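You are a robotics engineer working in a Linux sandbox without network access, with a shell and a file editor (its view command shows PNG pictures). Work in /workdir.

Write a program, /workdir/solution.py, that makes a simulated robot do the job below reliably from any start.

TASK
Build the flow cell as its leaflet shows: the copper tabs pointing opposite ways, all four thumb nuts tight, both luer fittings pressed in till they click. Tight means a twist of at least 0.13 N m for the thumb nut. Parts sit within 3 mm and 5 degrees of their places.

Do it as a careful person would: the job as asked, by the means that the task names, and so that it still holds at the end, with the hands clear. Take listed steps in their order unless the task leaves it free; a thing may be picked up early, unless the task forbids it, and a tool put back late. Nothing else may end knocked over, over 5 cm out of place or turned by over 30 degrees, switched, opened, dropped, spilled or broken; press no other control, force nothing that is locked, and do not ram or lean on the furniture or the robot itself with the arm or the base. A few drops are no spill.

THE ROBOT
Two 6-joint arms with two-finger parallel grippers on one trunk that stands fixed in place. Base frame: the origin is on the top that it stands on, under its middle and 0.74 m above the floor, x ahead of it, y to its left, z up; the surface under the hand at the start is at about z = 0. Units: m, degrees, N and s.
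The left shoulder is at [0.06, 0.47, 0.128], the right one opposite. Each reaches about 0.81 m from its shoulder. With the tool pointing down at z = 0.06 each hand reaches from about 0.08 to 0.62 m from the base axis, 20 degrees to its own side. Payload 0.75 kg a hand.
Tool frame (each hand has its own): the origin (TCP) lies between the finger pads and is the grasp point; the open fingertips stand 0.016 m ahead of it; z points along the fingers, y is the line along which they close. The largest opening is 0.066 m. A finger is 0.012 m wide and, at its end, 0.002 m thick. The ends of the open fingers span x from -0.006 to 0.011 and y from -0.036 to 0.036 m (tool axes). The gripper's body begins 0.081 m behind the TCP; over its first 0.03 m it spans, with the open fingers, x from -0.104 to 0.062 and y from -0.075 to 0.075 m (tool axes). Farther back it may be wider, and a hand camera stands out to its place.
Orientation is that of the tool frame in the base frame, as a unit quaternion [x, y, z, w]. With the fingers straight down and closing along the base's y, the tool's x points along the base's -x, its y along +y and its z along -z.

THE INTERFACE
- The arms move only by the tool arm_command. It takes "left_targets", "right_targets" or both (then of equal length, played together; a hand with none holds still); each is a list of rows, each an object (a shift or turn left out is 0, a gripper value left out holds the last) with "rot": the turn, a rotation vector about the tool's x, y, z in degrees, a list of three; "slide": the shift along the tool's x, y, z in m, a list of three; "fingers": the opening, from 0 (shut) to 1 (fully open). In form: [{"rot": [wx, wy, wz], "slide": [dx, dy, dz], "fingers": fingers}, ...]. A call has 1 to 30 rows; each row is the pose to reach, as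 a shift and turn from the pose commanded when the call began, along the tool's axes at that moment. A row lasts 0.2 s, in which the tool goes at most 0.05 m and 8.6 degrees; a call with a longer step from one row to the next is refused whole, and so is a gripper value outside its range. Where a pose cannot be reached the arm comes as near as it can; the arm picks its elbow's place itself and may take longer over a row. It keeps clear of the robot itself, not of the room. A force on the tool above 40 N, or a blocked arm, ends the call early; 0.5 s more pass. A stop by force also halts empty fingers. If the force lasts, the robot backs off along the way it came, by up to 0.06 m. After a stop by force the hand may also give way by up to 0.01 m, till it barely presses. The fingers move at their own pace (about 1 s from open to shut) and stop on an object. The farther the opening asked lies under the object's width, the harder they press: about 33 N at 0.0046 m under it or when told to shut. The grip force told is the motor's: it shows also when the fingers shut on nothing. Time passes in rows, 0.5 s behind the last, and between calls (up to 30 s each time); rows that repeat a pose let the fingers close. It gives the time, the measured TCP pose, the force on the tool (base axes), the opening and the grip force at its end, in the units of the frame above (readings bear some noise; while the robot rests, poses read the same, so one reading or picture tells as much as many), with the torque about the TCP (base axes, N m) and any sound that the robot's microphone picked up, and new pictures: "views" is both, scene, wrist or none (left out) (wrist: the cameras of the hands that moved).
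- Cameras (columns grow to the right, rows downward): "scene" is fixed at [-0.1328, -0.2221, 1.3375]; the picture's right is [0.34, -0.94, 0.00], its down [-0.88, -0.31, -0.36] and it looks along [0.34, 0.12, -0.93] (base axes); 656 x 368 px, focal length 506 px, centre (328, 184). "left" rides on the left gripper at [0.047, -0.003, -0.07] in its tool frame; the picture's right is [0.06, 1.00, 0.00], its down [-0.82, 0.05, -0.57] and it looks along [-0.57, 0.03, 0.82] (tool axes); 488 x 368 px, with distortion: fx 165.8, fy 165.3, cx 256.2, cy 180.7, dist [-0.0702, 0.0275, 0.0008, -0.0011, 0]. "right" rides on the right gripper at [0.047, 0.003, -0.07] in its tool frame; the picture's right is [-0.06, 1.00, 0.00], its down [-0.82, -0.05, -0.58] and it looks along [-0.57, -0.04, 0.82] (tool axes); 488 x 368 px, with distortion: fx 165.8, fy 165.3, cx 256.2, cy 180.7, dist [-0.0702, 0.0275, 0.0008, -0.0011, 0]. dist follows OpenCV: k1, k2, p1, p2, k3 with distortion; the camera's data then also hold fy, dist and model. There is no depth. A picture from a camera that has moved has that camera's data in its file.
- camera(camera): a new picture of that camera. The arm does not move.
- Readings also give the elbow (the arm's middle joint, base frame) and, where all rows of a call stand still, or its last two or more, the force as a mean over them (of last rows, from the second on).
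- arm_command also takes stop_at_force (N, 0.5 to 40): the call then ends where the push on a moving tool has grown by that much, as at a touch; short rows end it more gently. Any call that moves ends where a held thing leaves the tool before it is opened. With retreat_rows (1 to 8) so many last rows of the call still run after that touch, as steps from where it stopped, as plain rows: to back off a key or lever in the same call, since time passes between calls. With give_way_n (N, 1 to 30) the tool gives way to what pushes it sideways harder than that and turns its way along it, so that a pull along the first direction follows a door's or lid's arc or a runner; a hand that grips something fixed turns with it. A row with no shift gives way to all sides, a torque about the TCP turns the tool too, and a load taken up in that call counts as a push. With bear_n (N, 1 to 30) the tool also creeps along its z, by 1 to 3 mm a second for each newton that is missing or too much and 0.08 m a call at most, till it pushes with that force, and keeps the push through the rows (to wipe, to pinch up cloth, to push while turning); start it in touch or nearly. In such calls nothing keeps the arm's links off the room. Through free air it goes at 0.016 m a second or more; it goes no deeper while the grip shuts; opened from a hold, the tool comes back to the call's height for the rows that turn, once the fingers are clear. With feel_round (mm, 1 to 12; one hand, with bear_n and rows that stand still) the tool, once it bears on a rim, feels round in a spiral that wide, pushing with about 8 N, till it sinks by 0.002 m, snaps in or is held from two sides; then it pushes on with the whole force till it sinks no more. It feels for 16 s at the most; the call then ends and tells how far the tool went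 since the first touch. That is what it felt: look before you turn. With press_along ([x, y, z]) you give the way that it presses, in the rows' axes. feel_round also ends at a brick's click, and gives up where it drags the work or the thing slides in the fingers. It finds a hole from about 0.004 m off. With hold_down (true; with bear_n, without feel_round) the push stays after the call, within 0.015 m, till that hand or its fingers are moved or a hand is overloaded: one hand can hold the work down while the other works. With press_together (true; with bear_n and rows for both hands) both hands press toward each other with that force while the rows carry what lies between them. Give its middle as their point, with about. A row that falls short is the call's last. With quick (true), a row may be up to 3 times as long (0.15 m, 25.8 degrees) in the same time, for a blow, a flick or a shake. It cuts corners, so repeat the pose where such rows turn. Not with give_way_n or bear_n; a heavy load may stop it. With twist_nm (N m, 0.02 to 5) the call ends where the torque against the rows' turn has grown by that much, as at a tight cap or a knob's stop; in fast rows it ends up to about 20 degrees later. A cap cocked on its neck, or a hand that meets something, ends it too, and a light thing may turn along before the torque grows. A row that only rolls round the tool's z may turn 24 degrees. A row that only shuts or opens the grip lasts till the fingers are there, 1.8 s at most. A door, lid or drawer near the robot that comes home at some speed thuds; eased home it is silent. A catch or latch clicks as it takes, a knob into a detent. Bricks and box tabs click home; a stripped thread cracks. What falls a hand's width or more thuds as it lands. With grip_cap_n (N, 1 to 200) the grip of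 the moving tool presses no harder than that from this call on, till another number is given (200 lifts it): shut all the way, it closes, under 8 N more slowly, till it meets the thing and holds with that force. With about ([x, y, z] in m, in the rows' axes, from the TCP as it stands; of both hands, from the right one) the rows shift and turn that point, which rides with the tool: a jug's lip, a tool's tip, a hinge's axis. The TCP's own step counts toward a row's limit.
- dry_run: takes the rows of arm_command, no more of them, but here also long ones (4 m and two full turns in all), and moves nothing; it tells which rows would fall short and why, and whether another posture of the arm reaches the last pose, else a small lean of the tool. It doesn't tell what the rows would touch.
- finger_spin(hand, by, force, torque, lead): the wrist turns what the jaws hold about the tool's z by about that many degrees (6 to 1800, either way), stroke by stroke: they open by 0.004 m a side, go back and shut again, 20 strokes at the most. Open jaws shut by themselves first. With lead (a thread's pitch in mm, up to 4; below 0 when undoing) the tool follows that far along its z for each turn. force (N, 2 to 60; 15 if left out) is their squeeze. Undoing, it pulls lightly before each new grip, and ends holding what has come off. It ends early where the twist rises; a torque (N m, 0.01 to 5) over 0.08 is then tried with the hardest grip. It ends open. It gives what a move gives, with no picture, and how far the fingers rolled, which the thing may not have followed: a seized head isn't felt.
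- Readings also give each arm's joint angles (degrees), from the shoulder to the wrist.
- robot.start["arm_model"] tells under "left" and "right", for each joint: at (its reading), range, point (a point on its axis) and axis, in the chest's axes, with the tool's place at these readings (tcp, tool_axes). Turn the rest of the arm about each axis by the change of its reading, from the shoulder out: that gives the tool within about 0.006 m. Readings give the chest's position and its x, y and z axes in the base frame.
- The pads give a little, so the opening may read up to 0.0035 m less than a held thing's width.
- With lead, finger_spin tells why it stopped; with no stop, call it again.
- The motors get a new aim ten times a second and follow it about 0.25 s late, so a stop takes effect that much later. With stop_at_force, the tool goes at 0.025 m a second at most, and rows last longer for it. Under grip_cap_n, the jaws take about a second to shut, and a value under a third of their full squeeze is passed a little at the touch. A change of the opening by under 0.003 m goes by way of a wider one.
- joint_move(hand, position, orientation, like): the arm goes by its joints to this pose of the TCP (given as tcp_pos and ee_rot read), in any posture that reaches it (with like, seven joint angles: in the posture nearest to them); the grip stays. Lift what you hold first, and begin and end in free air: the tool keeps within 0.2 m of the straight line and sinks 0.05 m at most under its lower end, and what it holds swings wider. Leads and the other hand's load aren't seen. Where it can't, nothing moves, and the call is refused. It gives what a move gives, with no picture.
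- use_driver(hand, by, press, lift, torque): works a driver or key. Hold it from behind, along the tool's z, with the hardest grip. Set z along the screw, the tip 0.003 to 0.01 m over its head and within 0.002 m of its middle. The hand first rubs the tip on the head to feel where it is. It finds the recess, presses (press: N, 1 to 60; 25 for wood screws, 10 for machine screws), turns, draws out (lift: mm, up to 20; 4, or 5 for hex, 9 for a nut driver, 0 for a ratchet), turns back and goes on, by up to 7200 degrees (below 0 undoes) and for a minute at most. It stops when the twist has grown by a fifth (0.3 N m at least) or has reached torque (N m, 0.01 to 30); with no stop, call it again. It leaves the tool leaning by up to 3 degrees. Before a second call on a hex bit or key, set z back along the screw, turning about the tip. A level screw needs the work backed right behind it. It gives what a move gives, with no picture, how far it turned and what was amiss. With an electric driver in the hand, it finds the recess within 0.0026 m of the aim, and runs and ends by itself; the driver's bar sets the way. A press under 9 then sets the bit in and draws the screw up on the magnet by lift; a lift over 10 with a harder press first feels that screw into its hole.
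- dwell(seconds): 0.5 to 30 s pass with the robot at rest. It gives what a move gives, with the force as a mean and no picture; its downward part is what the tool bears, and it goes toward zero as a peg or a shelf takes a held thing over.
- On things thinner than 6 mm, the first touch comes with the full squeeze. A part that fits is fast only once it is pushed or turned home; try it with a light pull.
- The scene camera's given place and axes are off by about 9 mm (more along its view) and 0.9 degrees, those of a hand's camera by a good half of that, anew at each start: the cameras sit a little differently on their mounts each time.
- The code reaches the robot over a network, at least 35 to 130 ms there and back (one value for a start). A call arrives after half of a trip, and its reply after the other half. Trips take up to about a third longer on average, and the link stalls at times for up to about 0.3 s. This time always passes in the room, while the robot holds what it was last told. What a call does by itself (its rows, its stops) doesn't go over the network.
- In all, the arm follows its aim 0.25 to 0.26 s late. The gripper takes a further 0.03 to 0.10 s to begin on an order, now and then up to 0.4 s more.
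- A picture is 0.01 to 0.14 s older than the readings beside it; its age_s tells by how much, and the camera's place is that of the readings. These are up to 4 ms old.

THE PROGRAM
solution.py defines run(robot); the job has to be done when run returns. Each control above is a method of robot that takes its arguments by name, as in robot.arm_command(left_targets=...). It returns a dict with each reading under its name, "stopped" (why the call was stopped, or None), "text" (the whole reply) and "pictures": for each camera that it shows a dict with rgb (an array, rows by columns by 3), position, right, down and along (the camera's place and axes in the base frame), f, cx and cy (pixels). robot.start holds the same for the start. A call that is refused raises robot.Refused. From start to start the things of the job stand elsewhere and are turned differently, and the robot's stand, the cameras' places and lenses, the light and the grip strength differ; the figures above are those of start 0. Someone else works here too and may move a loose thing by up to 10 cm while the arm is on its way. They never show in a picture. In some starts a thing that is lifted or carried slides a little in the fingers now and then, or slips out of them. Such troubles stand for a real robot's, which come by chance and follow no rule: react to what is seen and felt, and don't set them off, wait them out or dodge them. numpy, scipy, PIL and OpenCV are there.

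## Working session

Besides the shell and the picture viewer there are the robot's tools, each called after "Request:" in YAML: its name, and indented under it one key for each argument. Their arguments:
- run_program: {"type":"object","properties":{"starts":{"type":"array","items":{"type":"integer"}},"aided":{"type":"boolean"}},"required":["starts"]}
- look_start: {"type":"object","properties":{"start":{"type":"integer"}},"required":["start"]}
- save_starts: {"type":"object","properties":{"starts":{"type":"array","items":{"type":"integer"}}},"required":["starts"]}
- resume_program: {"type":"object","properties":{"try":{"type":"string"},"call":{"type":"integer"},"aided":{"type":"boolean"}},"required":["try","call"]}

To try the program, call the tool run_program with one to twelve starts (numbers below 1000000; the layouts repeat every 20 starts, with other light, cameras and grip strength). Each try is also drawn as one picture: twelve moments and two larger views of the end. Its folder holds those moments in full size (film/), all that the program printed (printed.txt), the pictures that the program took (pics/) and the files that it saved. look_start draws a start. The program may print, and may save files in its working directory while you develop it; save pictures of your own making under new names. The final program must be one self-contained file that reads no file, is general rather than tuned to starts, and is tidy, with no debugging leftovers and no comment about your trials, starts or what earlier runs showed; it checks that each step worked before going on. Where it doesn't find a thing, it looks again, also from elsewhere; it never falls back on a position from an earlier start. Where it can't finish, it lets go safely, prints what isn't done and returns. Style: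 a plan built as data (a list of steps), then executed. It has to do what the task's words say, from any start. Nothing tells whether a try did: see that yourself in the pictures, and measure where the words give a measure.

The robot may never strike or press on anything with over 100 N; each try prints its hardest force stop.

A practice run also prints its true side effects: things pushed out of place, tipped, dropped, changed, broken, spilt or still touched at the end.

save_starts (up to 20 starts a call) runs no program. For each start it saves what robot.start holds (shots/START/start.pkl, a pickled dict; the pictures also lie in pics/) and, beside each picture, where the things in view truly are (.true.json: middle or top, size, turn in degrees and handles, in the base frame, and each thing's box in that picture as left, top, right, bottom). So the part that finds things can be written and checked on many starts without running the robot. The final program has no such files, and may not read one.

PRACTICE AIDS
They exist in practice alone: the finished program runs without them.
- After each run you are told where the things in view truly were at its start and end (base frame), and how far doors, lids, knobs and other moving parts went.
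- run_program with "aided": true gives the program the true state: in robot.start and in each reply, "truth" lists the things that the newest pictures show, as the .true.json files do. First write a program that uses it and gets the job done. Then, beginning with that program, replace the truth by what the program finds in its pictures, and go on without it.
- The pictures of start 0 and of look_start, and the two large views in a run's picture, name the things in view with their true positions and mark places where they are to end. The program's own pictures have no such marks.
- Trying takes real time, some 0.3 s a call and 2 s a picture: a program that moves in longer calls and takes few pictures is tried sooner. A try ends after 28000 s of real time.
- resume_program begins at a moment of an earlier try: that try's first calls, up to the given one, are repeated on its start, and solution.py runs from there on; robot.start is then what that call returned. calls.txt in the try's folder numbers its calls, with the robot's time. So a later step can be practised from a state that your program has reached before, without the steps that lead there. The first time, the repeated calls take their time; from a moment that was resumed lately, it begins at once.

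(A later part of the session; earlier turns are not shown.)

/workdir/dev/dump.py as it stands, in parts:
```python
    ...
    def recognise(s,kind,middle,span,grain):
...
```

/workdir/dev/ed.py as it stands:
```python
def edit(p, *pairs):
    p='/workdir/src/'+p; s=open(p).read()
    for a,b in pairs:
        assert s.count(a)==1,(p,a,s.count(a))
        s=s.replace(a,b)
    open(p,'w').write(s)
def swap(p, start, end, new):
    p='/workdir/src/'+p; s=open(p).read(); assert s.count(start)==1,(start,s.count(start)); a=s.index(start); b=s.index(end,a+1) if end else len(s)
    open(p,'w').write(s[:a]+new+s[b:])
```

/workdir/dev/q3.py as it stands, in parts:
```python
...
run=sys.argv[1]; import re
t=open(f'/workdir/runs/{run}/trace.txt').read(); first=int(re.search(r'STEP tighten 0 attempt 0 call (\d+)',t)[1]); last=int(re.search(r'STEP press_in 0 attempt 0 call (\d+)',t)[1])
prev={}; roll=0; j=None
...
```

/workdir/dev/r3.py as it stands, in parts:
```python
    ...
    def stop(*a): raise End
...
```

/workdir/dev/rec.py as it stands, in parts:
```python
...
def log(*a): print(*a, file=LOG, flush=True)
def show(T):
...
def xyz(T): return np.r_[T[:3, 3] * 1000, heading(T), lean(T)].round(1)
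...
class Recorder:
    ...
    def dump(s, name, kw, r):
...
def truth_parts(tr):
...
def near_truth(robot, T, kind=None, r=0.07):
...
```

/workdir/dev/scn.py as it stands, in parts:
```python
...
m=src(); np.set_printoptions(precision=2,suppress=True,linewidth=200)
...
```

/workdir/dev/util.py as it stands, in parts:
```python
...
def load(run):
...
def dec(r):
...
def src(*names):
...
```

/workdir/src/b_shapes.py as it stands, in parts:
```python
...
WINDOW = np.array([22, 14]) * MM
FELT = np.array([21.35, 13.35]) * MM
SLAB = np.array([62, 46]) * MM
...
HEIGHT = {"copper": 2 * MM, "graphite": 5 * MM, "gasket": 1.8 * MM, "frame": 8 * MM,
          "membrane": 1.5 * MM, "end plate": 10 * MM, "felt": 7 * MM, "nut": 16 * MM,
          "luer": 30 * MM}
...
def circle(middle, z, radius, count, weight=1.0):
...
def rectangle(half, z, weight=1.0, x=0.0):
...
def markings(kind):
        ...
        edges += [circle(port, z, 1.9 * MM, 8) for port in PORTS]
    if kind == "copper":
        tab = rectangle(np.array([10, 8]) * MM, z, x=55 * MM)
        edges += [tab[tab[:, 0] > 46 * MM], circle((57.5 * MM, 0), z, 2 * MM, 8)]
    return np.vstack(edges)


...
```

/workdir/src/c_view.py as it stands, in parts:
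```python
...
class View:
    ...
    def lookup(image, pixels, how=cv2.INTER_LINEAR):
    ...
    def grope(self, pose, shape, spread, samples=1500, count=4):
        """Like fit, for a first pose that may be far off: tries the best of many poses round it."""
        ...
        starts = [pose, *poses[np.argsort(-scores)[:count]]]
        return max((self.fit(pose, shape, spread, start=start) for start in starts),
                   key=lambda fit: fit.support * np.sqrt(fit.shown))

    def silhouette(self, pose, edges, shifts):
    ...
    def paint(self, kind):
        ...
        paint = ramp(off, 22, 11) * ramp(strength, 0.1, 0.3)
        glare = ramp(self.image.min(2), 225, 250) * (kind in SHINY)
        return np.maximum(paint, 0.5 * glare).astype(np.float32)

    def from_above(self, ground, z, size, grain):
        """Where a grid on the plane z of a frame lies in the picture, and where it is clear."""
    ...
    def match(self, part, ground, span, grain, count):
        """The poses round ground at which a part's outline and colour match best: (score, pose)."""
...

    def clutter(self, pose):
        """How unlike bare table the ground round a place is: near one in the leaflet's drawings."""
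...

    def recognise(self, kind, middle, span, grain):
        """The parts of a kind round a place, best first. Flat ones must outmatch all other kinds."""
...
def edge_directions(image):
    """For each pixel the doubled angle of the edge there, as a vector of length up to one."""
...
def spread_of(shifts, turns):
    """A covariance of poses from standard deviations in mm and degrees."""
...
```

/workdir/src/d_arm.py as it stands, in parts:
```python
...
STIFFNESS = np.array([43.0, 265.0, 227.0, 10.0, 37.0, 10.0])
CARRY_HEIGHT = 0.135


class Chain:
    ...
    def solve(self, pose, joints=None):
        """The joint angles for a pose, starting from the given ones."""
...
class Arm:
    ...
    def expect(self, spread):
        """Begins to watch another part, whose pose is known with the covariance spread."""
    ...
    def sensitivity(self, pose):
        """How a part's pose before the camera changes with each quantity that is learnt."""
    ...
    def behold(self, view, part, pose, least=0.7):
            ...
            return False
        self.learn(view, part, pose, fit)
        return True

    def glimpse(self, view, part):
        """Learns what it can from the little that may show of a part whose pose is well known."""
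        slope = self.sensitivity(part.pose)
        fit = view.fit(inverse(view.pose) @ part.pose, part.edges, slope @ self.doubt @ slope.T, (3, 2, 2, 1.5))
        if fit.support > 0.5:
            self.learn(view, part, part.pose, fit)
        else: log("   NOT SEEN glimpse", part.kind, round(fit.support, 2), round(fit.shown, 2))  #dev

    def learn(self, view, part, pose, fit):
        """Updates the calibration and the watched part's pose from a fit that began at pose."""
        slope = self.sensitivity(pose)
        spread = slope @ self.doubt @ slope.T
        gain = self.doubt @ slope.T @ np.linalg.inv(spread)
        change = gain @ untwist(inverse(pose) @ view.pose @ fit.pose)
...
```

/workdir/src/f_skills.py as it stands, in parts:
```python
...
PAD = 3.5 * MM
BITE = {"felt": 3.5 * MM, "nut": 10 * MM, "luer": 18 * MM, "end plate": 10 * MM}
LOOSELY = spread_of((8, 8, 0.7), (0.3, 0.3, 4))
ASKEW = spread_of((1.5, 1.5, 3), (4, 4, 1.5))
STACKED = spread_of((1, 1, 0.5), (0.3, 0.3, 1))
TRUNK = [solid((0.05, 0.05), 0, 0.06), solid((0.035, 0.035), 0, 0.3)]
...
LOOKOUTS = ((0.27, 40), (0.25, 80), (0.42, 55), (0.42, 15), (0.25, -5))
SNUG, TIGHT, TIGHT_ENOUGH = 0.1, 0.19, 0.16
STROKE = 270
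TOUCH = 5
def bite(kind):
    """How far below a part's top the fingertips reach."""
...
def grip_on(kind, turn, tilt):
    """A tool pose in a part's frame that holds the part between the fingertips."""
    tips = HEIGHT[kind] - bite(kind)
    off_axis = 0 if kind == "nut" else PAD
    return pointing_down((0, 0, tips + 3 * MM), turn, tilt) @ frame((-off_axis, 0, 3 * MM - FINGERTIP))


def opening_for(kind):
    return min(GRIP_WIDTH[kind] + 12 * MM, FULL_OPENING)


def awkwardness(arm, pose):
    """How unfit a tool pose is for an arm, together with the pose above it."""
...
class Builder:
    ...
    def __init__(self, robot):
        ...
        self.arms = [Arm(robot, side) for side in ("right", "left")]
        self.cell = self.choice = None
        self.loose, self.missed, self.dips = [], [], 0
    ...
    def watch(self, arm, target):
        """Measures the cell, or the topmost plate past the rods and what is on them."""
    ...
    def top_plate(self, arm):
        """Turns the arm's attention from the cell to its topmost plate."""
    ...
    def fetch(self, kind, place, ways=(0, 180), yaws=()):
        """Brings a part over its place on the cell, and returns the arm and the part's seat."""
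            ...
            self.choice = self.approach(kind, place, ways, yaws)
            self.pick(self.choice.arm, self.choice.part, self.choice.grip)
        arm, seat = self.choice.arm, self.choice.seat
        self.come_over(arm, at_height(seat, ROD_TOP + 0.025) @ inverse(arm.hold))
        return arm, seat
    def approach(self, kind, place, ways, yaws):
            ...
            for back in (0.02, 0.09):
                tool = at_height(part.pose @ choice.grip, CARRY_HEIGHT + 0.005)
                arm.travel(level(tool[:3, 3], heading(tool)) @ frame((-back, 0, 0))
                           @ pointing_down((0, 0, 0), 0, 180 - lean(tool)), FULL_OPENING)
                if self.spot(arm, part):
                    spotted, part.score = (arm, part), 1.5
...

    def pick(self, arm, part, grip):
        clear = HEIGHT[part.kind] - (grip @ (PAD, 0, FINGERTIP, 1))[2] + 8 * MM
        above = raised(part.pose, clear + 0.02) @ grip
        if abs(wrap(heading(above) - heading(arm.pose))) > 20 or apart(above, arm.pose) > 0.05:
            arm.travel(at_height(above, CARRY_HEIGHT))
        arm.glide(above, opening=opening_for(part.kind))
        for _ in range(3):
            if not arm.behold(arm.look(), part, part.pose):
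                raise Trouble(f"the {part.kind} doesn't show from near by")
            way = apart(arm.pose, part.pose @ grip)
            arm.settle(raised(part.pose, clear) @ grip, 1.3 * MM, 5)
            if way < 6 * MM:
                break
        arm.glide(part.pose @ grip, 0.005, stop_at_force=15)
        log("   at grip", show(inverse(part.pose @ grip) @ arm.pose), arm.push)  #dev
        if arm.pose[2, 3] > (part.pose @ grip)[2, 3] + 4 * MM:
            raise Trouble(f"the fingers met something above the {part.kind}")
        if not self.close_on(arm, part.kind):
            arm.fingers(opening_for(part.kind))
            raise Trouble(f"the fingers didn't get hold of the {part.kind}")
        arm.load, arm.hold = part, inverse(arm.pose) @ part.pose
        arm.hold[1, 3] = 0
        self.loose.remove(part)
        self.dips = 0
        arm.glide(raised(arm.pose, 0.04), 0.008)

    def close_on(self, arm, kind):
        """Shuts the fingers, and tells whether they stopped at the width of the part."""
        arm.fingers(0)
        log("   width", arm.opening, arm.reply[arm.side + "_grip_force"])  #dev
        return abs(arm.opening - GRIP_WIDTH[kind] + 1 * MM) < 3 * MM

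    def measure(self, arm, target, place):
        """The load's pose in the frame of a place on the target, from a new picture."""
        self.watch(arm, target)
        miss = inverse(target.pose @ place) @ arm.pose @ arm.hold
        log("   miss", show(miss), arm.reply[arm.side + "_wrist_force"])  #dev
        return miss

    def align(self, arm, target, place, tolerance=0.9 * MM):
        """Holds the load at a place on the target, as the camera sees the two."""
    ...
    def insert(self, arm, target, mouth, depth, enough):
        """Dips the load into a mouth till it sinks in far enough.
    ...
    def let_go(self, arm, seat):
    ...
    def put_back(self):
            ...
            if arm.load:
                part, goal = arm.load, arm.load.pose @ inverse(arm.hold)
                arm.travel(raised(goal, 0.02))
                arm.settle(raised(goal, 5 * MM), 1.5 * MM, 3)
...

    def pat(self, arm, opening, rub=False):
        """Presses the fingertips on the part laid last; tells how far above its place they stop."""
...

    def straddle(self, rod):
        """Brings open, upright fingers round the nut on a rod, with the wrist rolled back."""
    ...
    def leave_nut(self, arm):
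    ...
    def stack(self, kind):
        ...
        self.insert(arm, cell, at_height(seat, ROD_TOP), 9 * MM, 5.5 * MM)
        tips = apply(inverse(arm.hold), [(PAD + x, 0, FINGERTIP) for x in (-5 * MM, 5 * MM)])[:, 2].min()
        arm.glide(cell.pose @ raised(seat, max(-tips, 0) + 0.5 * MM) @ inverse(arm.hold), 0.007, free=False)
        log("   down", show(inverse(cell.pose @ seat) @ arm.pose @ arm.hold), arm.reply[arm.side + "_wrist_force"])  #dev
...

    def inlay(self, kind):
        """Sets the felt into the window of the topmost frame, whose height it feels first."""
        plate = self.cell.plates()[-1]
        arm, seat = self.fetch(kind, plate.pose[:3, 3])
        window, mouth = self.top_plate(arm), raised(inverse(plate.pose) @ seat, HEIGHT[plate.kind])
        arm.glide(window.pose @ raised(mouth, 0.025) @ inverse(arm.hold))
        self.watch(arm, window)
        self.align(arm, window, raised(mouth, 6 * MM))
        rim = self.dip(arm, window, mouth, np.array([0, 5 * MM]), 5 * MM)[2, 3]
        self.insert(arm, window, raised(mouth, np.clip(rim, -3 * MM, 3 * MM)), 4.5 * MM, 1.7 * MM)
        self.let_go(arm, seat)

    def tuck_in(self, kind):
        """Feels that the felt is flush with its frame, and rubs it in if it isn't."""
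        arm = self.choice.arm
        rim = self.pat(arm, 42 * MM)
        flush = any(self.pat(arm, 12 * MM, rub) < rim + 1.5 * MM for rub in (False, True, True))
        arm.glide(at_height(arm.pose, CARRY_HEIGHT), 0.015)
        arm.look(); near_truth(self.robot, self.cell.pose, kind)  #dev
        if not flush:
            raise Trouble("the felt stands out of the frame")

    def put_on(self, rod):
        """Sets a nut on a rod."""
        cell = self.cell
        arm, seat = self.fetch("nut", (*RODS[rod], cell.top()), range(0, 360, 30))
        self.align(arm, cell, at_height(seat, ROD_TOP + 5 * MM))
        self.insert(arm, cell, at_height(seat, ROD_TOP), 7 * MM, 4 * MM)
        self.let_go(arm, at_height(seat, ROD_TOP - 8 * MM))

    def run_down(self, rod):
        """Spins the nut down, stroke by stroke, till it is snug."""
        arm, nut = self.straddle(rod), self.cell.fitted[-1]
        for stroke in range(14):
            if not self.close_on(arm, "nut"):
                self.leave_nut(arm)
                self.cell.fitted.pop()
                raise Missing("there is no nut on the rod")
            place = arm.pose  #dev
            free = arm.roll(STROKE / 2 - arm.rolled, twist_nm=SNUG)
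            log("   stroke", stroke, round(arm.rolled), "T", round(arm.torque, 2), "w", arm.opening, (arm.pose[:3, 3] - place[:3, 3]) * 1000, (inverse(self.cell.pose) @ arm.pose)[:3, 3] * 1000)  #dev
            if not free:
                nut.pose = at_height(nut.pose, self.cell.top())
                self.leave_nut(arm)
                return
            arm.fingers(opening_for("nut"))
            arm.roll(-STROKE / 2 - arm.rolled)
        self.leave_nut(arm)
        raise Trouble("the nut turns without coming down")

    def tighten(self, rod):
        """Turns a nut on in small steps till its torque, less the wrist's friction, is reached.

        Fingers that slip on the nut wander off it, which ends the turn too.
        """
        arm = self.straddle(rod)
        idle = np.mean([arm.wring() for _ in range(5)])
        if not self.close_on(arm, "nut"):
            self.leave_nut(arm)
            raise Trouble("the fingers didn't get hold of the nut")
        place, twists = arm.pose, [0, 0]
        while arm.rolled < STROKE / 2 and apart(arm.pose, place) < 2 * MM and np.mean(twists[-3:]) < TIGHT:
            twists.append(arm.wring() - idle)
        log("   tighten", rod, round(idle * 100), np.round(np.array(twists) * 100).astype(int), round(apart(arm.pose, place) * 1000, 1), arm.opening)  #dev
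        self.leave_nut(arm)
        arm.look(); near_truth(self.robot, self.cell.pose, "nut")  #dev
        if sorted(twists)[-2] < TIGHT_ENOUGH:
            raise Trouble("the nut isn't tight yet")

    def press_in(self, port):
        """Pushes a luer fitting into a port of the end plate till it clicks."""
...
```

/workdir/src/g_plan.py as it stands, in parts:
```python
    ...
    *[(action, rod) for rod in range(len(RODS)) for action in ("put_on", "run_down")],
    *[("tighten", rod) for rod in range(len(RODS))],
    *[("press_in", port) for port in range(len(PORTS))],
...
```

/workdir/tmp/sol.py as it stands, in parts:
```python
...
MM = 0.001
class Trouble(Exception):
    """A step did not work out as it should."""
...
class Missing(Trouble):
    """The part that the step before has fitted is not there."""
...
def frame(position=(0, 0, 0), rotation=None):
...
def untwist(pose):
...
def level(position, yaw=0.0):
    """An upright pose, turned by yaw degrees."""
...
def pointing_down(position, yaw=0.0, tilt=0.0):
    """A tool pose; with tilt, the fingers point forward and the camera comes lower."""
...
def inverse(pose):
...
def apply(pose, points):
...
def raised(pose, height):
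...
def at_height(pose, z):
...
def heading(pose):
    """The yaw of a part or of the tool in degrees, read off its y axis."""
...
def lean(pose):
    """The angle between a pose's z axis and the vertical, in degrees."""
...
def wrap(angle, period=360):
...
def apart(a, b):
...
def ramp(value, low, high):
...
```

View /workdir/tmp/a.png

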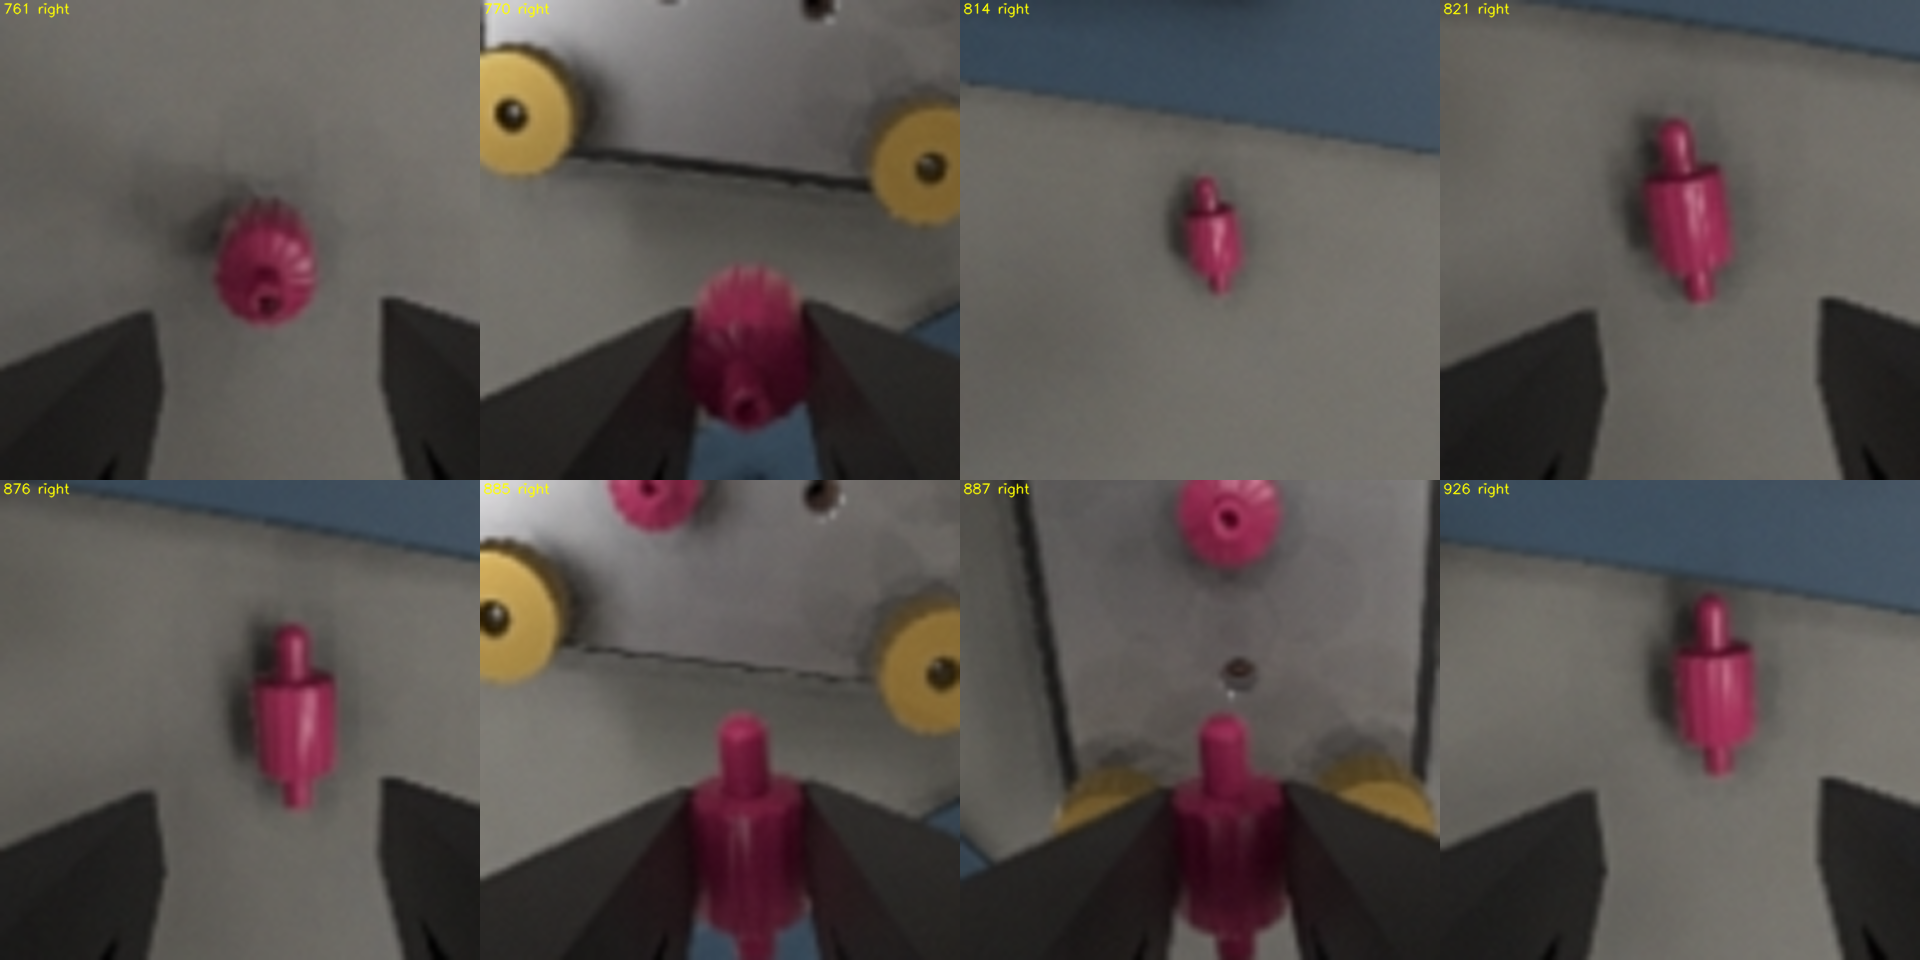

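```bash
cd /workdir && cp -r src tmp/src_v3 && cd dev && python3 - <<'E'
from ed import *
edit('b_shapes.py',
 ("FELT = np.array([21.35, 13.35]) * MM","FELT = np.array([21.1, 13.2]) * MM"),
 ("""    if kind == "copper":
        tab = rectangle(np.array([10, 8]) * MM, z, x=55 * MM)
        edges += [tab[tab[:, 0] > 46 * MM], circle((57.5 * MM, 0), z, 2 * MM, 8)]
    return np.vstack(edges)
""","""    return np.vstack(edges + [tab_edges()] * (kind == "copper"))


def tab_edges():
    tab = rectangle(np.array([10, 8]) * MM, HEIGHT["copper"], x=55 * MM)
    return np.vstack([tab[tab[:, 0] > 46 * MM], circle((57.5 * MM, 0), HEIGHT["copper"], 2 * MM, 8)])
"""))
edit('c_view.py',
 ("""        return max((self.fit(pose, shape, spread, start=start) for start in starts),
                   key=lambda fit: fit.support * np.sqrt(fit.shown))
""","""
        def merit(fit):
            step = untwist(inverse(pose) @ fit.pose)
            return fit.support * np.sqrt(fit.shown) - 0.008 * step @ np.linalg.solve(spread, step)

        return max((self.fit(pose, shape, spread, start=start) for start in starts), key=merit)

    def tab_is_opposite(self, pose):
        \"\"\"Whether a copper plate's tab shows at the other end than its pose has it.\"\"\"
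        here, there = (self.fit(end, lambda eye: tab_edges(), spread_of(0.3, 0.3), (2, 1.5))
                       for end in (pose, pose @ level((0, 0, 0), 180)))
        return (there.support - 0.5) * there.shown > (here.support - 0.5) * here.shown
"""))
swap('d_arm.py','    def glimpse(self','    def learn(self','''    def glimpse(self, view, part):
        """Learns what it can from the little that may show of a part, which may have been nudged."""
        slope = self.sensitivity(part.pose)
        for _ in range(2):
            fit = view.grope(inverse(view.pose) @ part.pose, part.edges, slope @ self.doubt @ slope.T, 700)
            if fit.support > 0.75 or fit.shown < 0.1:
                break
            self.doubt[12:, 12:] += NUDGED
        if fit.support > 0.65:
            self.learn(view, part, part.pose, fit)
        else: log("   NOT SEEN glimpse", part.kind, round(fit.support, 2), round(fit.shown, 2))  #dev

''')
edit('d_arm.py',("CARRY_HEIGHT = 0.135\n","CARRY_HEIGHT = 0.135\nNUDGED = spread_of((2, 2, 0.2), (0.1, 0.1, 1))\n"),
("""        self.learn(view, part, pose, fit)
        return True
""","""        self.learn(view, part, pose, fit)
        if part.kind == "copper" and view.tab_is_opposite(fit.pose):
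            part.pose = part.pose @ level((0, 0, 0), 180)
            self.expect(LOOSELY)
            log("   TAB FLIPPED")  #dev
        return True
"""),("NUDGED = ","LOOSELY = spread_of((8, 8, 0.7), (0.3, 0.3, 4))\nNUDGED = "))
edit('f_skills.py',("LOOSELY = spread_of((8, 8, 0.7), (0.3, 0.3, 4))\n",""))
E
ls -la ../tmp/ds; cat ../tmp/dump.out
```

```text
total 2100
drwxr-xr-x 2 agent agent    4096 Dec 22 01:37 .
drwxr-xr-x 6 agent agent    4096 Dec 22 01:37 ..
-rw-r--r-- 1 agent agent 1074611 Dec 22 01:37 025_start41.pkl
-rw-r--r-- 1 agent agent 1042380 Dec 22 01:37 025_start43.pkl
-rw-r--r-- 1 agent agent    8693 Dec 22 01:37 025_start46.pkl
inlay felt: the felt won't go in
inlay felt: the felt won't go in
press_in 1: the luer doesn't show from near by
press_in 1: the luer doesn't show from near by
press_in 1: the luer slipped out of the fingers
press_in 1: no luer is to be seen
press_in 1: the luer didn't click
press_in 1: the luer doesn't show from near by
Not done: press_in 1
```

```bash
cd /workdir && grep -H "   pat" runs/02[345]_*/trace.txt | sed 's/runs\///; s/\/trace.txt//' | tr -s ' ' | cut -c1-100 | head -60; ls tmp/ds
```

```text
025_start41: pat 0.042 False [ 0.4 -0.7 0.8] 16.0
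025_start41: pat 0.012 False [ 0.7 -0.6 0.1] 17.0
025_start41: pat 0.048 False [-2.4 0.5 2.8] 10.3
025_start43: pat 0.048 False [-1.4 0.9 1.4] 12.8
025_start43: pat 0.042 False [ 1.3 -1. 0.1] 11.9
025_start43: pat 0.012 False [-0.6 -1.2 -0.8] 11.8
025_start46: pat 0.048 False [ 0.3 -0.8 1. ] 13.0
025_start46: pat 0.042 False [-0.1 -1.3 -0.7] 11.3
025_start46: pat 0.012 False [ 1.4 -1.2 6.5] 12.8
025_start46: pat 0.012 True [ 0.5 -0.9 6.8] 10.3
025_start46: pat 0.012 True [ 1.1 -0.6 6.8] 9.8
025_start46: pat 0.042 False [-0.1 -1.3 -0.7] 11.0
025_start46: pat 0.012 False [-0.1 -0.6 6.8] 10.0
025_start46: pat 0.012 True [ 1.7 -1. 6.8] 13.1
025_start46: pat 0.012 True [-0.5 -2.4 6.6] 12.6
025_start46: pat 0.042 False [ 0.4 -0.4 -0.8] 12.1
025_start46: pat 0.012 False [ 1.4 -0.8 6.9] 11.1
025_start46: pat 0.012 True [-1.1 -2.2 6.8] 10.8
025_start46: pat 0.012 True [ 1.3 -0.5 6.8] 9.2
025_start46: pat 0.042 False [ 0.6 -0.5 -1. ] 10.8
025_start46: pat 0.012 False [-0. -1.3 6.7] 10.4
025_start46: pat 0.012 True [ 1.4 -1.6 6.6] 15.2
025_start46: pat 0.012 True [ 1. -1.4 6.9] 9.4
025_start46: pat 0.042 False [ 0.4 -0.1 -0.7] 11.0
025_start46: pat 0.012 False [ 0.4 -0.9 6.8] 11.7
025_start46: pat 0.012 True [ 0.1 -1.7 6.6] 13.9
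025_start46: pat 0.012 True [-0.2 -0.6 4.4] 12.4
025_start46: pat 0.042 False [-0.7 -1. -0.7] 9.5
025_start46: pat 0.012 False [1.2 0.6 4. ] 12.8
025_start46: pat 0.012 True [ 0.6 -0.8 4.7] 11.0
025_start46: pat 0.012 True [ 1. -1.2 4.9] 11.0
025_start47: pat 0.048 False [ 0.4 -0.1 -0.2] 15.2
025_start49: pat 0.048 False [ 0.4 -0.4 0. ] 13.0
025_start49: pat 0.042 False [1.3 0.1 0.3] 12.8
025_start49: pat 0.012 False [ 0.4 0.8 -0.4] 9.7
025_start49: pat 0.048 False [ 1. -1.5 -3. ] 12.5
025_start50: pat 0.042 False [ 0.4 -0.5 -0.8] 13.4
025_start50: pat 0.012 False [ 1.2 -0.5 3.6] 10.6
025_start50: pat 0.012 True [0.6 0.3 3.4] 10.6
025_start50: pat 0.012 True [ 0.1 -1.2 3.7] 12.0
025_start50: pat 0.042 False [ 1.3 -0.3 -0.8] 14.6
025_start50: pat 0.012 False [ 0.1 -0.5 3.5] 9.5
025_start50: pat 0.012 True [ 1.6 -1. 3.6] 11.1
025_start50: pat 0.012 True [ 0.7 -0.2 -1.6] 12.7
025_start50: pat 0.048 False [-0.9 -0.7 1.6] 12.7
025_start52: pat 0.048 False [1.6 0.6 0.7] 16.4
025_start52: pat 0.048 False [-0.2 -0.1 0.4] 15.8
025_start52: pat 0.042 False [ 0.3 -1.5 0.3] 14.7
025_start52: pat 0.012 False [ 1. 0.3 -0.3] 13.1
025_start54: pat 0.048 False [ 0.8 -0.2 0.2] 15.0
025_start56: pat 0.042 False [ 0.6 -0.6 0.5] 13.7
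025_start56: pat 0.012 False [ 0.3 -0.3 -0.4] 11.8
025_start56: pat 0.048 False [-0.8 0. 0.8] 12.5
025_start59: pat 0.042 False [ 0.1 -1.3 0.4] 12.0
025_start59: pat 0.012 False [ 0.2 0.3 -0.4] 10.7
025_start59: pat 0.048 False [-0.9 0.2 2. ] 9.7
025_start41.pkl
025_start43.pkl
025_start46.pkl
```

```bash
cd /workdir/dev && python3 - <<'E'
from ed import *
edit('f_skills.py',
 ('BITE = {"felt": 3.5 * MM,','BITE = {"felt": 3 * MM,'),
 ("STACKED = ","TUMBLED = spread_of((4, 4, 5), (7, 7, 5))\nSTACKED = "),
 ("SNUG, TIGHT, TIGHT_ENOUGH = 0.1, 0.19, 0.16","SNUG, TIGHT, TIGHT_ENOUGH = 0.1, 0.2, 0.165"),
 ("""    tips = HEIGHT[kind] - bite(kind)
    off_axis = 0 if kind == "nut" else PAD
    return pointing_down((0, 0, tips + 3 * MM), turn, tilt) @ frame((-off_axis, 0, 3 * MM - FINGERTIP))
""","""    tips = HEIGHT[kind] - bite(kind)
    off_axis = 0 if kind == "nut" else PAD
    grip = pointing_down((0, 0, tips + 3 * MM), turn, tilt) @ frame((-off_axis, 0, 3 * MM - FINGERTIP))
    return raised(grip, tips - lowest(grip)) if kind == "felt" else grip


def lowest(tool):
    \"\"\"The height of the fingertips' lowest corner.\"\"\"
    return apply(tool, [(PAD + x, 0, FINGERTIP) for x in (-4 * MM, 4 * MM)])[:, 2].min()
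"""),
 ("self.cell = self.choice = None","self.cell = self.choice = self.home = None"),
 ("""            self.pick(self.choice.arm, self.choice.part, self.choice.grip)
""","""            self.pick(self.choice.arm, self.choice.part, self.choice.grip)
            self.home = self.choice.part.pose
"""),
 ("""                tool = at_height(part.pose @ choice.grip, CARRY_HEIGHT + 0.005)
                arm.travel(level(tool[:3, 3], heading(tool)) @ frame((-back, 0, 0))
                           @ pointing_down((0, 0, 0), 0, 180 - lean(tool)), FULL_OPENING)
""","""                tool = part.pose @ choice.grip
                back += 0.1 * np.tan(np.radians(180 - lean(tool)))
                stand = level((*tool[:2, 3], CARRY_HEIGHT + 0.005), heading(tool))
                arm.travel(stand @ pointing_down((-back, 0, 0), 0, 180 - lean(tool)), FULL_OPENING)
"""),
 ("""                part, goal = arm.load, arm.load.pose @ inverse(arm.hold)
""","""                part, goal = Part(arm.load.kind, self.home), self.home @ inverse(arm.hold)
"""),
 ("""        tips = apply(inverse(arm.hold), [(PAD + x, 0, FINGERTIP) for x in (-5 * MM, 5 * MM)])[:, 2].min()
        arm.glide(cell.pose @ raised(seat, max(-tips, 0) + 0.5 * MM)""","""        tips = lowest(inverse(arm.hold))
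        arm.glide(cell.pose @ raised(seat, max(-tips, 0) + 0.8 * MM)"""),
)
swap('f_skills.py','    def pick(self','    def close_on(self','''    def pick(self, arm, part, grip):
        """Looks at a part from ever nearer, takes it and lifts it."""
        clear = HEIGHT[part.kind] - lowest(grip) + 8 * MM
        above = raised(part.pose @ grip, clear + 0.02)
        if abs(wrap(heading(above) - heading(arm.pose))) > 20 or apart(above, arm.pose) > 0.05:
            arm.travel(at_height(above, max(CARRY_HEIGHT - 0.03, above[2, 3])))
        arm.glide(above, opening=opening_for(part.kind))
        for _ in range(3):
            seen = arm.behold(arm.look(), part, part.pose)
            if not seen or abs(wrap(heading(part.pose @ grip) - heading(above))) > 20:
                raise Trouble(f"the {part.kind} doesn't lie as it seemed to")
            way = apart(arm.pose, part.pose @ grip)
            arm.settle(raised(part.pose @ grip, clear), 1.3 * MM, 5)
            if way < 6 * MM:
                break
        if not (self.pinch if part.kind == "felt" else self.clasp)(arm, part, grip):
            arm.fingers(opening_for(part.kind))
            arm.glide(above, 0.01)
            raise Trouble(f"the fingers didn't get hold of the {part.kind}")
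        arm.load, arm.hold = part, inverse(arm.pose) @ part.pose
        arm.hold[1, 3] = 0
        self.loose = [other for other in self.loose if other is not part]
        self.dips = 0
        arm.glide(raised(arm.pose, 0.04), 0.008)

    def clasp(self, arm, part, grip):
        """Lowers the fingers round a part and shuts them; tells whether they hold it."""
        arm.glide(part.pose @ grip, 0.005, stop_at_force=15)
        log("   at grip", show(inverse(part.pose @ grip) @ arm.pose), arm.push)  #dev
        short = arm.pose[2, 3] - (part.pose @ grip)[2, 3]
        return short < bite(part.kind) - 1 * MM and self.close_on(arm, part.kind)

    def pinch(self, arm, part, grip):
        """Takes the felt by its upper edge, whose height it feels first; the rest must stand clear."""
        part.pose = raised(part.pose, self.touch(arm, raised(part.pose @ grip, bite(part.kind)), 12 * MM))
        goal, lead = part.pose @ grip, 0.0
        for _ in range(4):
            arm.fingers(opening_for(part.kind))
            arm.settle(raised(goal, lead), 1.2 * MM, 3)
            holds, short = self.close_on(arm, part.kind), arm.pose[2, 3] - goal[2, 3]
            log("   pinch", show(inverse(goal) @ arm.pose), arm.push)  #dev
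            if holds and abs(short) < 0.7 * MM:
                return True
            lead -= 0.6 * short if holds else max(short, 0.5 * MM)
        return holds and abs(short) < 1.3 * MM

''')
swap('f_skills.py','    def pat(self','    def straddle(self','''    def touch(self, arm, goal, opening):
        """Presses the fingertips on what they should meet at a pose; tells how far above it they stop."""
        arm.fingers(opening)
        arm.glide(raised(goal, 0.022), 0.012)
        arm.settle(raised(goal, 0.014), 1.2 * MM, 3)
        arm.sink(goal[2, 3] - 6 * MM, TOUCH + 2)
        height = arm.pose[2, 3] - goal[2, 3]
        log("   pat", opening, (arm.pose[:3, 3] - goal[:3, 3]) * 1000, arm.push)  #dev
        arm.glide(raised(arm.pose, 0.015), 0.008, free=False)
        return height

    def pat(self, arm, opening):
        """Touches the part laid last; tells how far above its place its top is."""
        part = self.cell.fitted[-1]
        tool = self.cell.pose @ part.pose @ self.choice.grip
        top = (self.cell.pose @ part.pose)[2, 3] + HEIGHT[part.kind]
        return self.touch(arm, raised(tool, top - lowest(tool)), opening)

''')
swap('f_skills.py','    def inlay(self','    def put_on(self','''    def inlay(self, kind):
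        """Sets the felt into the window of the topmost frame, till the fingertips reach the rim."""
        plate = self.cell.plates()[-1]
        arm, seat = self.fetch(kind, plate.pose[:3, 3])
        window, mouth = self.top_plate(arm), raised(inverse(plate.pose) @ seat, HEIGHT[plate.kind])
        arm.glide(window.pose @ raised(mouth, 0.025) @ inverse(arm.hold))
        self.watch(arm, window)
        self.align(arm, window, raised(mouth, 6 * MM))
        tips = lowest(inverse(arm.hold))
        log("   tips", tips * 1000)  #dev
        self.insert(arm, window, mouth, tips + 1 * MM, tips - 1.9 * MM)
        self.let_go(arm, seat)

    def tuck_in(self, kind):
        """Feels that the felt is flush with its frame, and takes it up again if it isn't."""
        arm, cell = self.choice.arm, self.cell
        rim = self.pat(arm, 42 * MM)
        proud = self.pat(arm, 12 * MM) - rim
        arm.glide(at_height(arm.pose, ROD_TOP + 0.025), 0.015, opening=opening_for(kind))
        arm.look(); near_truth(self.robot, self.cell.pose, kind)  #dev
        if proud > 1.2 * MM:
            felt = Part(kind, raised(cell.pose @ cell.fitted[-1].pose, proud))
            arm.expect(TUMBLED)
            if not arm.behold(arm.look(), felt, felt.pose, 0.6):
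                raise Trouble("the felt stands out of the frame")
            flat = level(apply(felt.pose, (0, 0, HEIGHT[kind])) - (0, 0, HEIGHT[kind]), heading(felt.pose))
            self.pick(arm, felt, inverse(felt.pose) @ flat @ self.choice.grip)
            cell.fitted.pop()
            raise Missing("the felt stood out of the frame")

''')
swap('f_skills.py','    def run_down(self','    def press_in(self','''    def run_down(self, rod):
        """Spins the nut down till two strokes in a row are stopped, keeping the hand over the rod."""
        arm, nut = self.straddle(rod), self.cell.fitted[-1]
        start, place, stops = arm.aim, arm.pose[:3, 3], 0
        for stroke in range(16):
            if not self.close_on(arm, "nut"):
                self.leave_nut(arm)
                if stroke:
                    raise Trouble("the fingers lost the nut")
                self.cell.fitted.pop()
                raise Missing("there is no nut on the rod")
            stops = 0 if arm.roll(STROKE / 2 - arm.rolled, twist_nm=SNUG) else stops + 1
            log("   stroke", stroke, round(arm.rolled), "T", round(arm.torque, 2), "w", arm.opening, (arm.pose[:3, 3] - place) * 1000)  #dev
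            if stops == 2:
                nut.pose = at_height(nut.pose, self.cell.top())
                self.leave_nut(arm)
                return
            arm.fingers(2 * NUT_RADIUS + 8 * MM)
            start = frame(np.clip(0.7 * (place - arm.pose[:3, 3]), -3 * MM, 3 * MM)) @ start
            turned = arm.rolled + STROKE / 2
            arm.send([start @ level((0, 0, 0), angle) for angle in np.linspace(turned, 0, int(abs(turned) / 23) + 2)])
            if np.linalg.norm(arm.pose[:3, 3] - place) > 6 * MM:
                break
        self.leave_nut(arm)
        raise Trouble("the nut isn't down yet")

    def wring_nut(self, rod):
        """Turns a nut on in small steps till it is tight; returns their torques less the wrist's friction.

        Fingers that slip on the nut wander off it, which ends the turn too.
        """
        arm = self.straddle(rod)
        idle = np.mean([arm.wring() for _ in range(5)])
        if not self.close_on(arm, "nut"):
            self.leave_nut(arm)
            raise Trouble("the fingers didn't get hold of the nut")
        place, twists = arm.pose, [arm.wring() - idle for _ in range(3)]
        while arm.rolled < STROKE / 2 and apart(arm.pose, place) < 2.3 * MM and np.median(twists[-3:]) < TIGHT:
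            twists.append(arm.wring() - idle)
        log("   tighten", rod, round(idle * 100), np.round(np.array(twists) * 100).astype(int), round(apart(arm.pose, place) * 1000, 1), arm.opening)  #dev
        self.leave_nut(arm)
        return twists

    def tighten(self, rod):
        """Tightens a nut over again till it is tight from the very start of a new grip."""
        for _ in range(4):
            first = np.median(self.wring_nut(rod)[1:4])
            if first > TIGHT - 0.01:
                return
        if first < TIGHT_ENOUGH:
            raise Trouble("the nut isn't tight yet")

''')
edit('g_plan.py',("""*[("tighten", rod) for rod in range(len(RODS))],""","""*[("tighten", rod) for _ in range(2) for rod in range(len(RODS))],"""))
E
ls -la ../tmp/ds
```

```text
total 2772
drwxr-xr-x 2 agent agent    4096 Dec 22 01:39 .
drwxr-xr-x 6 agent agent    4096 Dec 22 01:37 ..
-rw-r--r-- 1 agent agent 1548448 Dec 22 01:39 025_start41.pkl
-rw-r--r-- 1 agent agent 1042380 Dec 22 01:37 025_start43.pkl
-rw-r--r-- 1 agent agent  190543 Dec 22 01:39 025_start46.pkl
-rw-r--r-- 1 agent agent   32227 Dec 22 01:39 025_start47.pkl
```

```bash
cd /workdir/dev && python3 - <<'E'
from ed import *
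edit('f_skills.py',("""            if not self.close_on(arm, "nut"):
                self.leave_nut(arm)
                if stroke:
""","""            if not self.close_on(arm, "nut"):
                absent = stroke == 0 and arm.opening < 8 * MM
                self.leave_nut(arm)
                if not absent:
"""))
E
cat > ds.py <<'E'
from util import *
import zlib,glob
def records(m,run,what):
    L={e[2].get('n',i):e[2] for i,e in enumerate(load(run))}
    alltruth=[]
    for r in L.values():
        if r.get('truth'): alltruth+=[p for p in m.truth_parts(r['truth']) if p.pose[2,3]<.017]
    f=open(f'/workdir/tmp/ds/{run}.pkl','rb')
    while True:
        try: e=pickle.load(f)
        except Exception: return
        if e[0]!=what: continue
        n,c=e[1]['tag']; v=m.View(dec(L[n])['pictures'][c]); v.pose=e[1]['pose']; v.covers=e[1]['covers']
        v.clear=np.frombuffer(zlib.decompress(e[1]['clear']),'u1').reshape(v.clear.shape).astype('f4')
        yield n,c,v,e[2:],m.truth_parts(L[n]['truth']),alltruth
def part(m,p):
    return m.Cell(p[0],p[1],1.0,[m.Part(*q) for q in p[2]]) if p[2] is not None else m.Part(p[0],p[1])
def runs(): return [os.path.basename(f)[:-4] for f in sorted(glob.glob('/workdir/tmp/ds/*.pkl'))]
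def module():
    os.chdir('/tmp'); m=src('rec.py'); m.View.fit=m._fit; np.set_printoptions(precision=2,suppress=True,linewidth=200); return m
E
sleep 500; ls -la ../tmp/ds
```

```text
total 5224
drwxr-xr-x 2 agent agent    4096 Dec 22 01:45 .
drwxr-xr-x 6 agent agent    4096 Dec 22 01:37 ..
-rw-r--r-- 1 agent agent 1548448 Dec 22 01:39 025_start41.pkl
-rw-r--r-- 1 agent agent 1042380 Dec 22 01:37 025_start43.pkl
-rw-r--r-- 1 agent agent  234449 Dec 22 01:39 025_start46.pkl
-rw-r--r-- 1 agent agent  514352 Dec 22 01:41 025_start47.pkl
-rw-r--r-- 1 agent agent  736523 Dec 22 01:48 025_start49.pkl
-rw-r--r-- 1 agent agent  852412 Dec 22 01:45 025_start50.pkl
-rw-r--r-- 1 agent agent  383450 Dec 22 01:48 025_start52.pkl
```

```bash
cd /workdir/dev && cat > t7.py <<'E'
from ds import *
m=module()
for run,n,pts in (('025_start41',821,[(270,100),(265,104),(262,108),(150,60),(290,186)]),('025_start49',443,[(280,90),(272,110),(296,110),(260,125),(195,110),(400,100)]),('025_start41',623,[(281,28),(285,40),(240,108)])):
    L={e[2].get('n',i):e[2] for i,e in enumerate(load(run))}
    v=m.View(list(dec(L[n])['pictures'].values())[0])
    print(run,n,'max',v.rgb.max((0,1)),np.percentile(v.rgb.min(2),[50,99,99.9]))
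    for x,y in pts: print('  ',v.rgb[y,x],v.tones[y,x])
E
python3 t7.py
```

```text
025_start41 821 max [229 223 220] [ 91. 174. 209.]
   [227 221 216] [ 0.47 -0.03 -0.04]
   [225 221 216] [ 0.47 -0.03 -0.04]
   [221 215 206] [ 0.41 -0.02 -0.02]
   [145 137 130] [ 0.02  0.   -0.01]
   [214 182 107] [0.13 0.11 0.47]
025_start49 443 max [255 252 244] [136. 231. 242.]
   [255 248 241] [ 0.42 -0.02 -0.01]
   [255 249 242] [ 0.42 -0.03 -0.01]
   [255 249 241] [ 0.42 -0.03 -0.  ]
   [255 220 177] [0.28 0.09 0.18]
   [192 180 178] [ 0.12  0.01 -0.02]
   [152 144 138] [-0.11 -0.    0.01]
025_start41 623 max [255 255 229] [ 94. 209. 214.]
   [255 250 181] [ 0.39 -0.04  0.25]
   [255 252 183] [ 0.39 -0.04  0.24]
   [185 145  74] [-0.19  0.18  0.58]
```

```bash
cd /workdir/dev && python3 - <<'E'
from ed import *
edit('c_view.py',("""        glare = ramp(self.image.min(2), 225, 250) * (kind in SHINY)
        return np.maximum(paint, 0.5 * glare).astype(np.float32)
""","""        glare = ramp(self.image[..., 0] / self.image[..., 0].max(), 0.93, 0.97) * ramp(light, 0.1, 0.2)
        return np.maximum(paint, 0.8 * glare * (kind in SHINY)).astype(np.float32)
"""))
swap('c_view.py','    def clutter(self','    def recognise(self','''    def clutter(self, kind, pose):
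        """How unlike bare ground the surroundings of a part are: near one in the leaflet's drawings."""
        pixels, clear = self.from_above(pose, 0.016, (48, 36), 1.7 * MM)
        depth = inset(kind, np.dstack(np.mgrid[-36:37, -48:49][::-1]) * 1.7 * MM)
        ring = (depth < -9 * MM) & (depth > -30 * MM) & (clear > 0)
        if not ring.any():
            return 1.0
        edges = np.linalg.norm(edge_directions(self.lookup(self.image, pixels)), axis=2)
        return np.percentile(edges[ring], (30, 50, 70)) #TMP
        return ramp(np.median(edges[ring]), 0.02, 0.35)

''')
E
cat > t8.py <<'E'
from ds import *
m=module(); out=[]
for run in sys.argv[2:]:
    seen=set()
    for n,c,v,(kind,middle,span,grain),truth,alltruth in records(m,run,'rec'):
        key=(c,kind,tuple(np.round(v.pose[:3,3],2)))
        if key in seen: continue
        seen.add(key)
        ground=m.level((*middle,0 if kind in m.ROUND else m.REST_HEIGHT)); fine=grain*(1 if kind in m.PLATES else .55)
        for sc,p in v.match(m.Part(kind,ground),ground,span,fine,6):
            if sc<.33: continue
            near=[(m.apart(p,t.pose),t.kind) for t in alltruth if t.kind!='cell']; lim=.04 if c=='scene' else .02
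            same=min([d for d,k in near if k==kind]+[9]); other=min(near)
            lab='T' if same<lim else 'O:'+other[1] if other[0]<lim+.02 else 'F'
            out.append((run,n,c,kind,lab,float(sc),np.broadcast_to(v.clutter(kind,p),3),m.xyz(p)[:2],np.ndim(span)==0 and span<.2))
pickle.dump(out,open(f'/workdir/tmp/{sys.argv[1]}.pkl','wb'))
E
sleep 420; ls -la ../tmp/ds; ps aux | grep -c dump.py
```

```text
total 7364
drwxr-xr-x 2 agent agent    4096 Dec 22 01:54 .
drwxr-xr-x 6 agent agent    4096 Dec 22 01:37 ..
-rw-r--r-- 1 agent agent 1548448 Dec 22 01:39 025_start41.pkl
-rw-r--r-- 1 agent agent 1042380 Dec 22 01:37 025_start43.pkl
-rw-r--r-- 1 agent agent  234449 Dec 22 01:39 025_start46.pkl
-rw-r--r-- 1 agent agent  514352 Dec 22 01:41 025_start47.pkl
-rw-r--r-- 1 agent agent  843705 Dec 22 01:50 025_start49.pkl
-rw-r--r-- 1 agent agent  852412 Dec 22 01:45 025_start50.pkl
-rw-r--r-- 1 agent agent 1050821 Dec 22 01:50 025_start52.pkl
-rw-r--r-- 1 agent agent  356188 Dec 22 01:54 025_start54.pkl
-rw-r--r-- 1 agent agent  484920 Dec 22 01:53 025_start55.pkl
-rw-r--r-- 1 agent agent  394979 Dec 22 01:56 025_start56.pkl
-rw-r--r-- 1 agent agent  174276 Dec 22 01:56 025_start57.pkl
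4
```

```bash
cd /workdir/dev && while ps aux | grep -v grep | grep -q dump.py; do sleep 5; done; export OMP_NUM_THREADS=1 OPENBLAS_NUM_THREADS=1; (nohup python3 t8.py ca 025_start41 025_start43 025_start46 025_start47 025_start49 025_start50 > ../tmp/ca.out 2>&1 &); (nohup python3 t8.py cb 025_start52 025_start54 025_start55 025_start56 025_start57 025_start59 > ../tmp/cb.out 2>&1 &); sleep 1
```

```text
(no output)
```

```bash
cd /workdir/dev && while ps aux | grep -v grep | grep -q t8.py; do sleep 3; done; cat ../tmp/c?.out; cat > t9.py <<'E'
import pickle,numpy as np
D=pickle.load(open('/workdir/tmp/ca.pkl','rb'))+pickle.load(open('/workdir/tmp/cb.pkl','rb'))
np.set_printoptions(precision=2,suppress=True,linewidth=200)
for kind in ('copper','graphite','gasket','frame','membrane','end plate','felt','nut','luer'):
    for grp in ('scene','spot','survey'):
        S=[d for d in D if d[3]==kind and grp==('scene' if d[2]=='scene' else 'spot' if d[8] else 'survey')]
        T=[d for d in S if d[4]=='T']; F=[d for d in S if d[4]=='F']; O=[d for d in S if d[4][0]=='O']
        if not S: continue
        q=lambda X,f,ps: np.percentile([f(d) for d in X],ps) if X else '-'
        print(f'{kind:9s} {grp:6s} T{len(T):3d}',q(T,lambda d:d[5],(0,10,50)),'clut',q(T,lambda d:d[6][1],(50,90,100)),f'| F{len(F):3d}',q(F,lambda d:d[5],(90,100)),'clut(>.45)',q([d for d in F if d[5]>.45],lambda d:d[6][1],(0,10,50)),f'| O{len(O)}',q(O,lambda d:d[5],(100,)))
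E
python3 t9.py
```

```text
copper    scene  T 33 [0.33 0.35 0.74] clut [0.02 0.03 0.15] | F  2 [0.37 0.37] clut(>.45) - | O13 [0.37]
copper    spot   T 26 [0.47 0.58 0.75] clut [0.02 0.03 0.03] | F  5 [0.38 0.39] clut(>.45) - | O16 [0.55]
copper    survey T  8 [0.44 0.45 0.77] clut [0.03 0.08 0.13] | F  1 [0.36 0.36] clut(>.45) - | O8 [0.5]
graphite  scene  T 38 [0.36 0.38 0.63] clut [0.03 0.13 0.2 ] | F 25 [0.41 0.44] clut(>.45) - | O9 [0.41]
graphite  spot   T 21 [0.56 0.62 0.71] clut [0.02 0.04 0.12] | F  6 [0.43 0.46] clut(>.45) [0.01 0.01 0.01] | O32 [0.4]
gasket    scene  T 23 [0.78 0.8  0.82] clut [0.02 0.05 0.1 ] | F  0 - clut(>.45) - | O3 [0.8]
gasket    spot   T 28 [0.42 0.58 0.83] clut [0.05 0.24 0.38] | F  0 - clut(>.45) - | O2 [0.35]
frame     scene  T 24 [0.5  0.75 0.79] clut [0.02 0.05 0.12] | F  4 [0.35 0.35] clut(>.45) - | O14 [0.42]
frame     spot   T 26 [0.73 0.75 0.77] clut [0.01 0.03 0.06] | F  0 - clut(>.45) - | O2 [0.34]
frame     survey T  1 [0.81 0.81 0.81] clut [0.03 0.03 0.03] | F  0 - clut(>.45) - | O0 -
membrane  scene  T 25 [0.36 0.39 0.41] clut [0.01 0.03 0.05] | F  3 [0.39 0.39] clut(>.45) - | O6 [0.39]
membrane  spot   T 12 [0.82 0.82 0.83] clut [0.01 0.01 0.02] | F  0 - clut(>.45) - | O24 [0.45]
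membrane  survey T  2 [0.8  0.8  0.82] clut [0.01 0.01 0.02] | F  0 - clut(>.45) - | O4 [0.45]
end plate scene  T  8 [0.34 0.34 0.61] clut [0.01 0.02 0.02] | F 17 [0.42 0.45] clut(>.45) - | O4 [0.37]
end plate spot   T  7 [0.5  0.62 0.73] clut [0.02 0.02 0.02] | F  1 [0.33 0.33] clut(>.45) - | O9 [0.4]
felt      scene  T 11 [0.44 0.76 0.8 ] clut [0.02 0.04 0.21] | F 53 [0.54 0.62] clut(>.45) [0.   0.04 0.14] | O8 [0.46]
felt      spot   T 18 [0.35 0.35 0.84] clut [0.02 0.02 0.02] | F162 [0.51 0.64] clut(>.45) [0.02 0.11 0.21] | O13 [0.56]
nut       scene  T 24 [0.72 0.78 0.84] clut [0.   0.01 0.02] | F 12 [0.71 0.72] clut(>.45) [0.25 0.29 0.33] | O0 -
nut       spot   T 62 [0.45 0.5  0.76] clut [0.01 0.02 0.04] | F 75 [0.79 0.86] clut(>.45) [0.   0.16 0.33] | O8 [0.69]
nut       survey T 10 [0.39 0.48 0.83] clut [0.01 0.01 0.01] | F 11 [0.75 0.75] clut(>.45) [0.22 0.23 0.28] | O7 [0.42]
luer      scene  T  8 [0.6  0.67 0.81] clut [0.01 0.01 0.03] | F 14 [0.74 0.75] clut(>.45) [0.07 0.11 0.54] | O2 [0.53]
luer      spot   T 16 [0.64 0.65 0.69] clut [0.01 0.01 0.02] | F  9 [0.72 0.72] clut(>.45) [0.12 0.24 0.36] | O2 [0.9]
luer      survey T  7 [0.52 0.53 0.64] clut [0.01 0.05 0.05] | F  1 [0.34 0.34] clut(>.45) - | O2 [0.38]
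```

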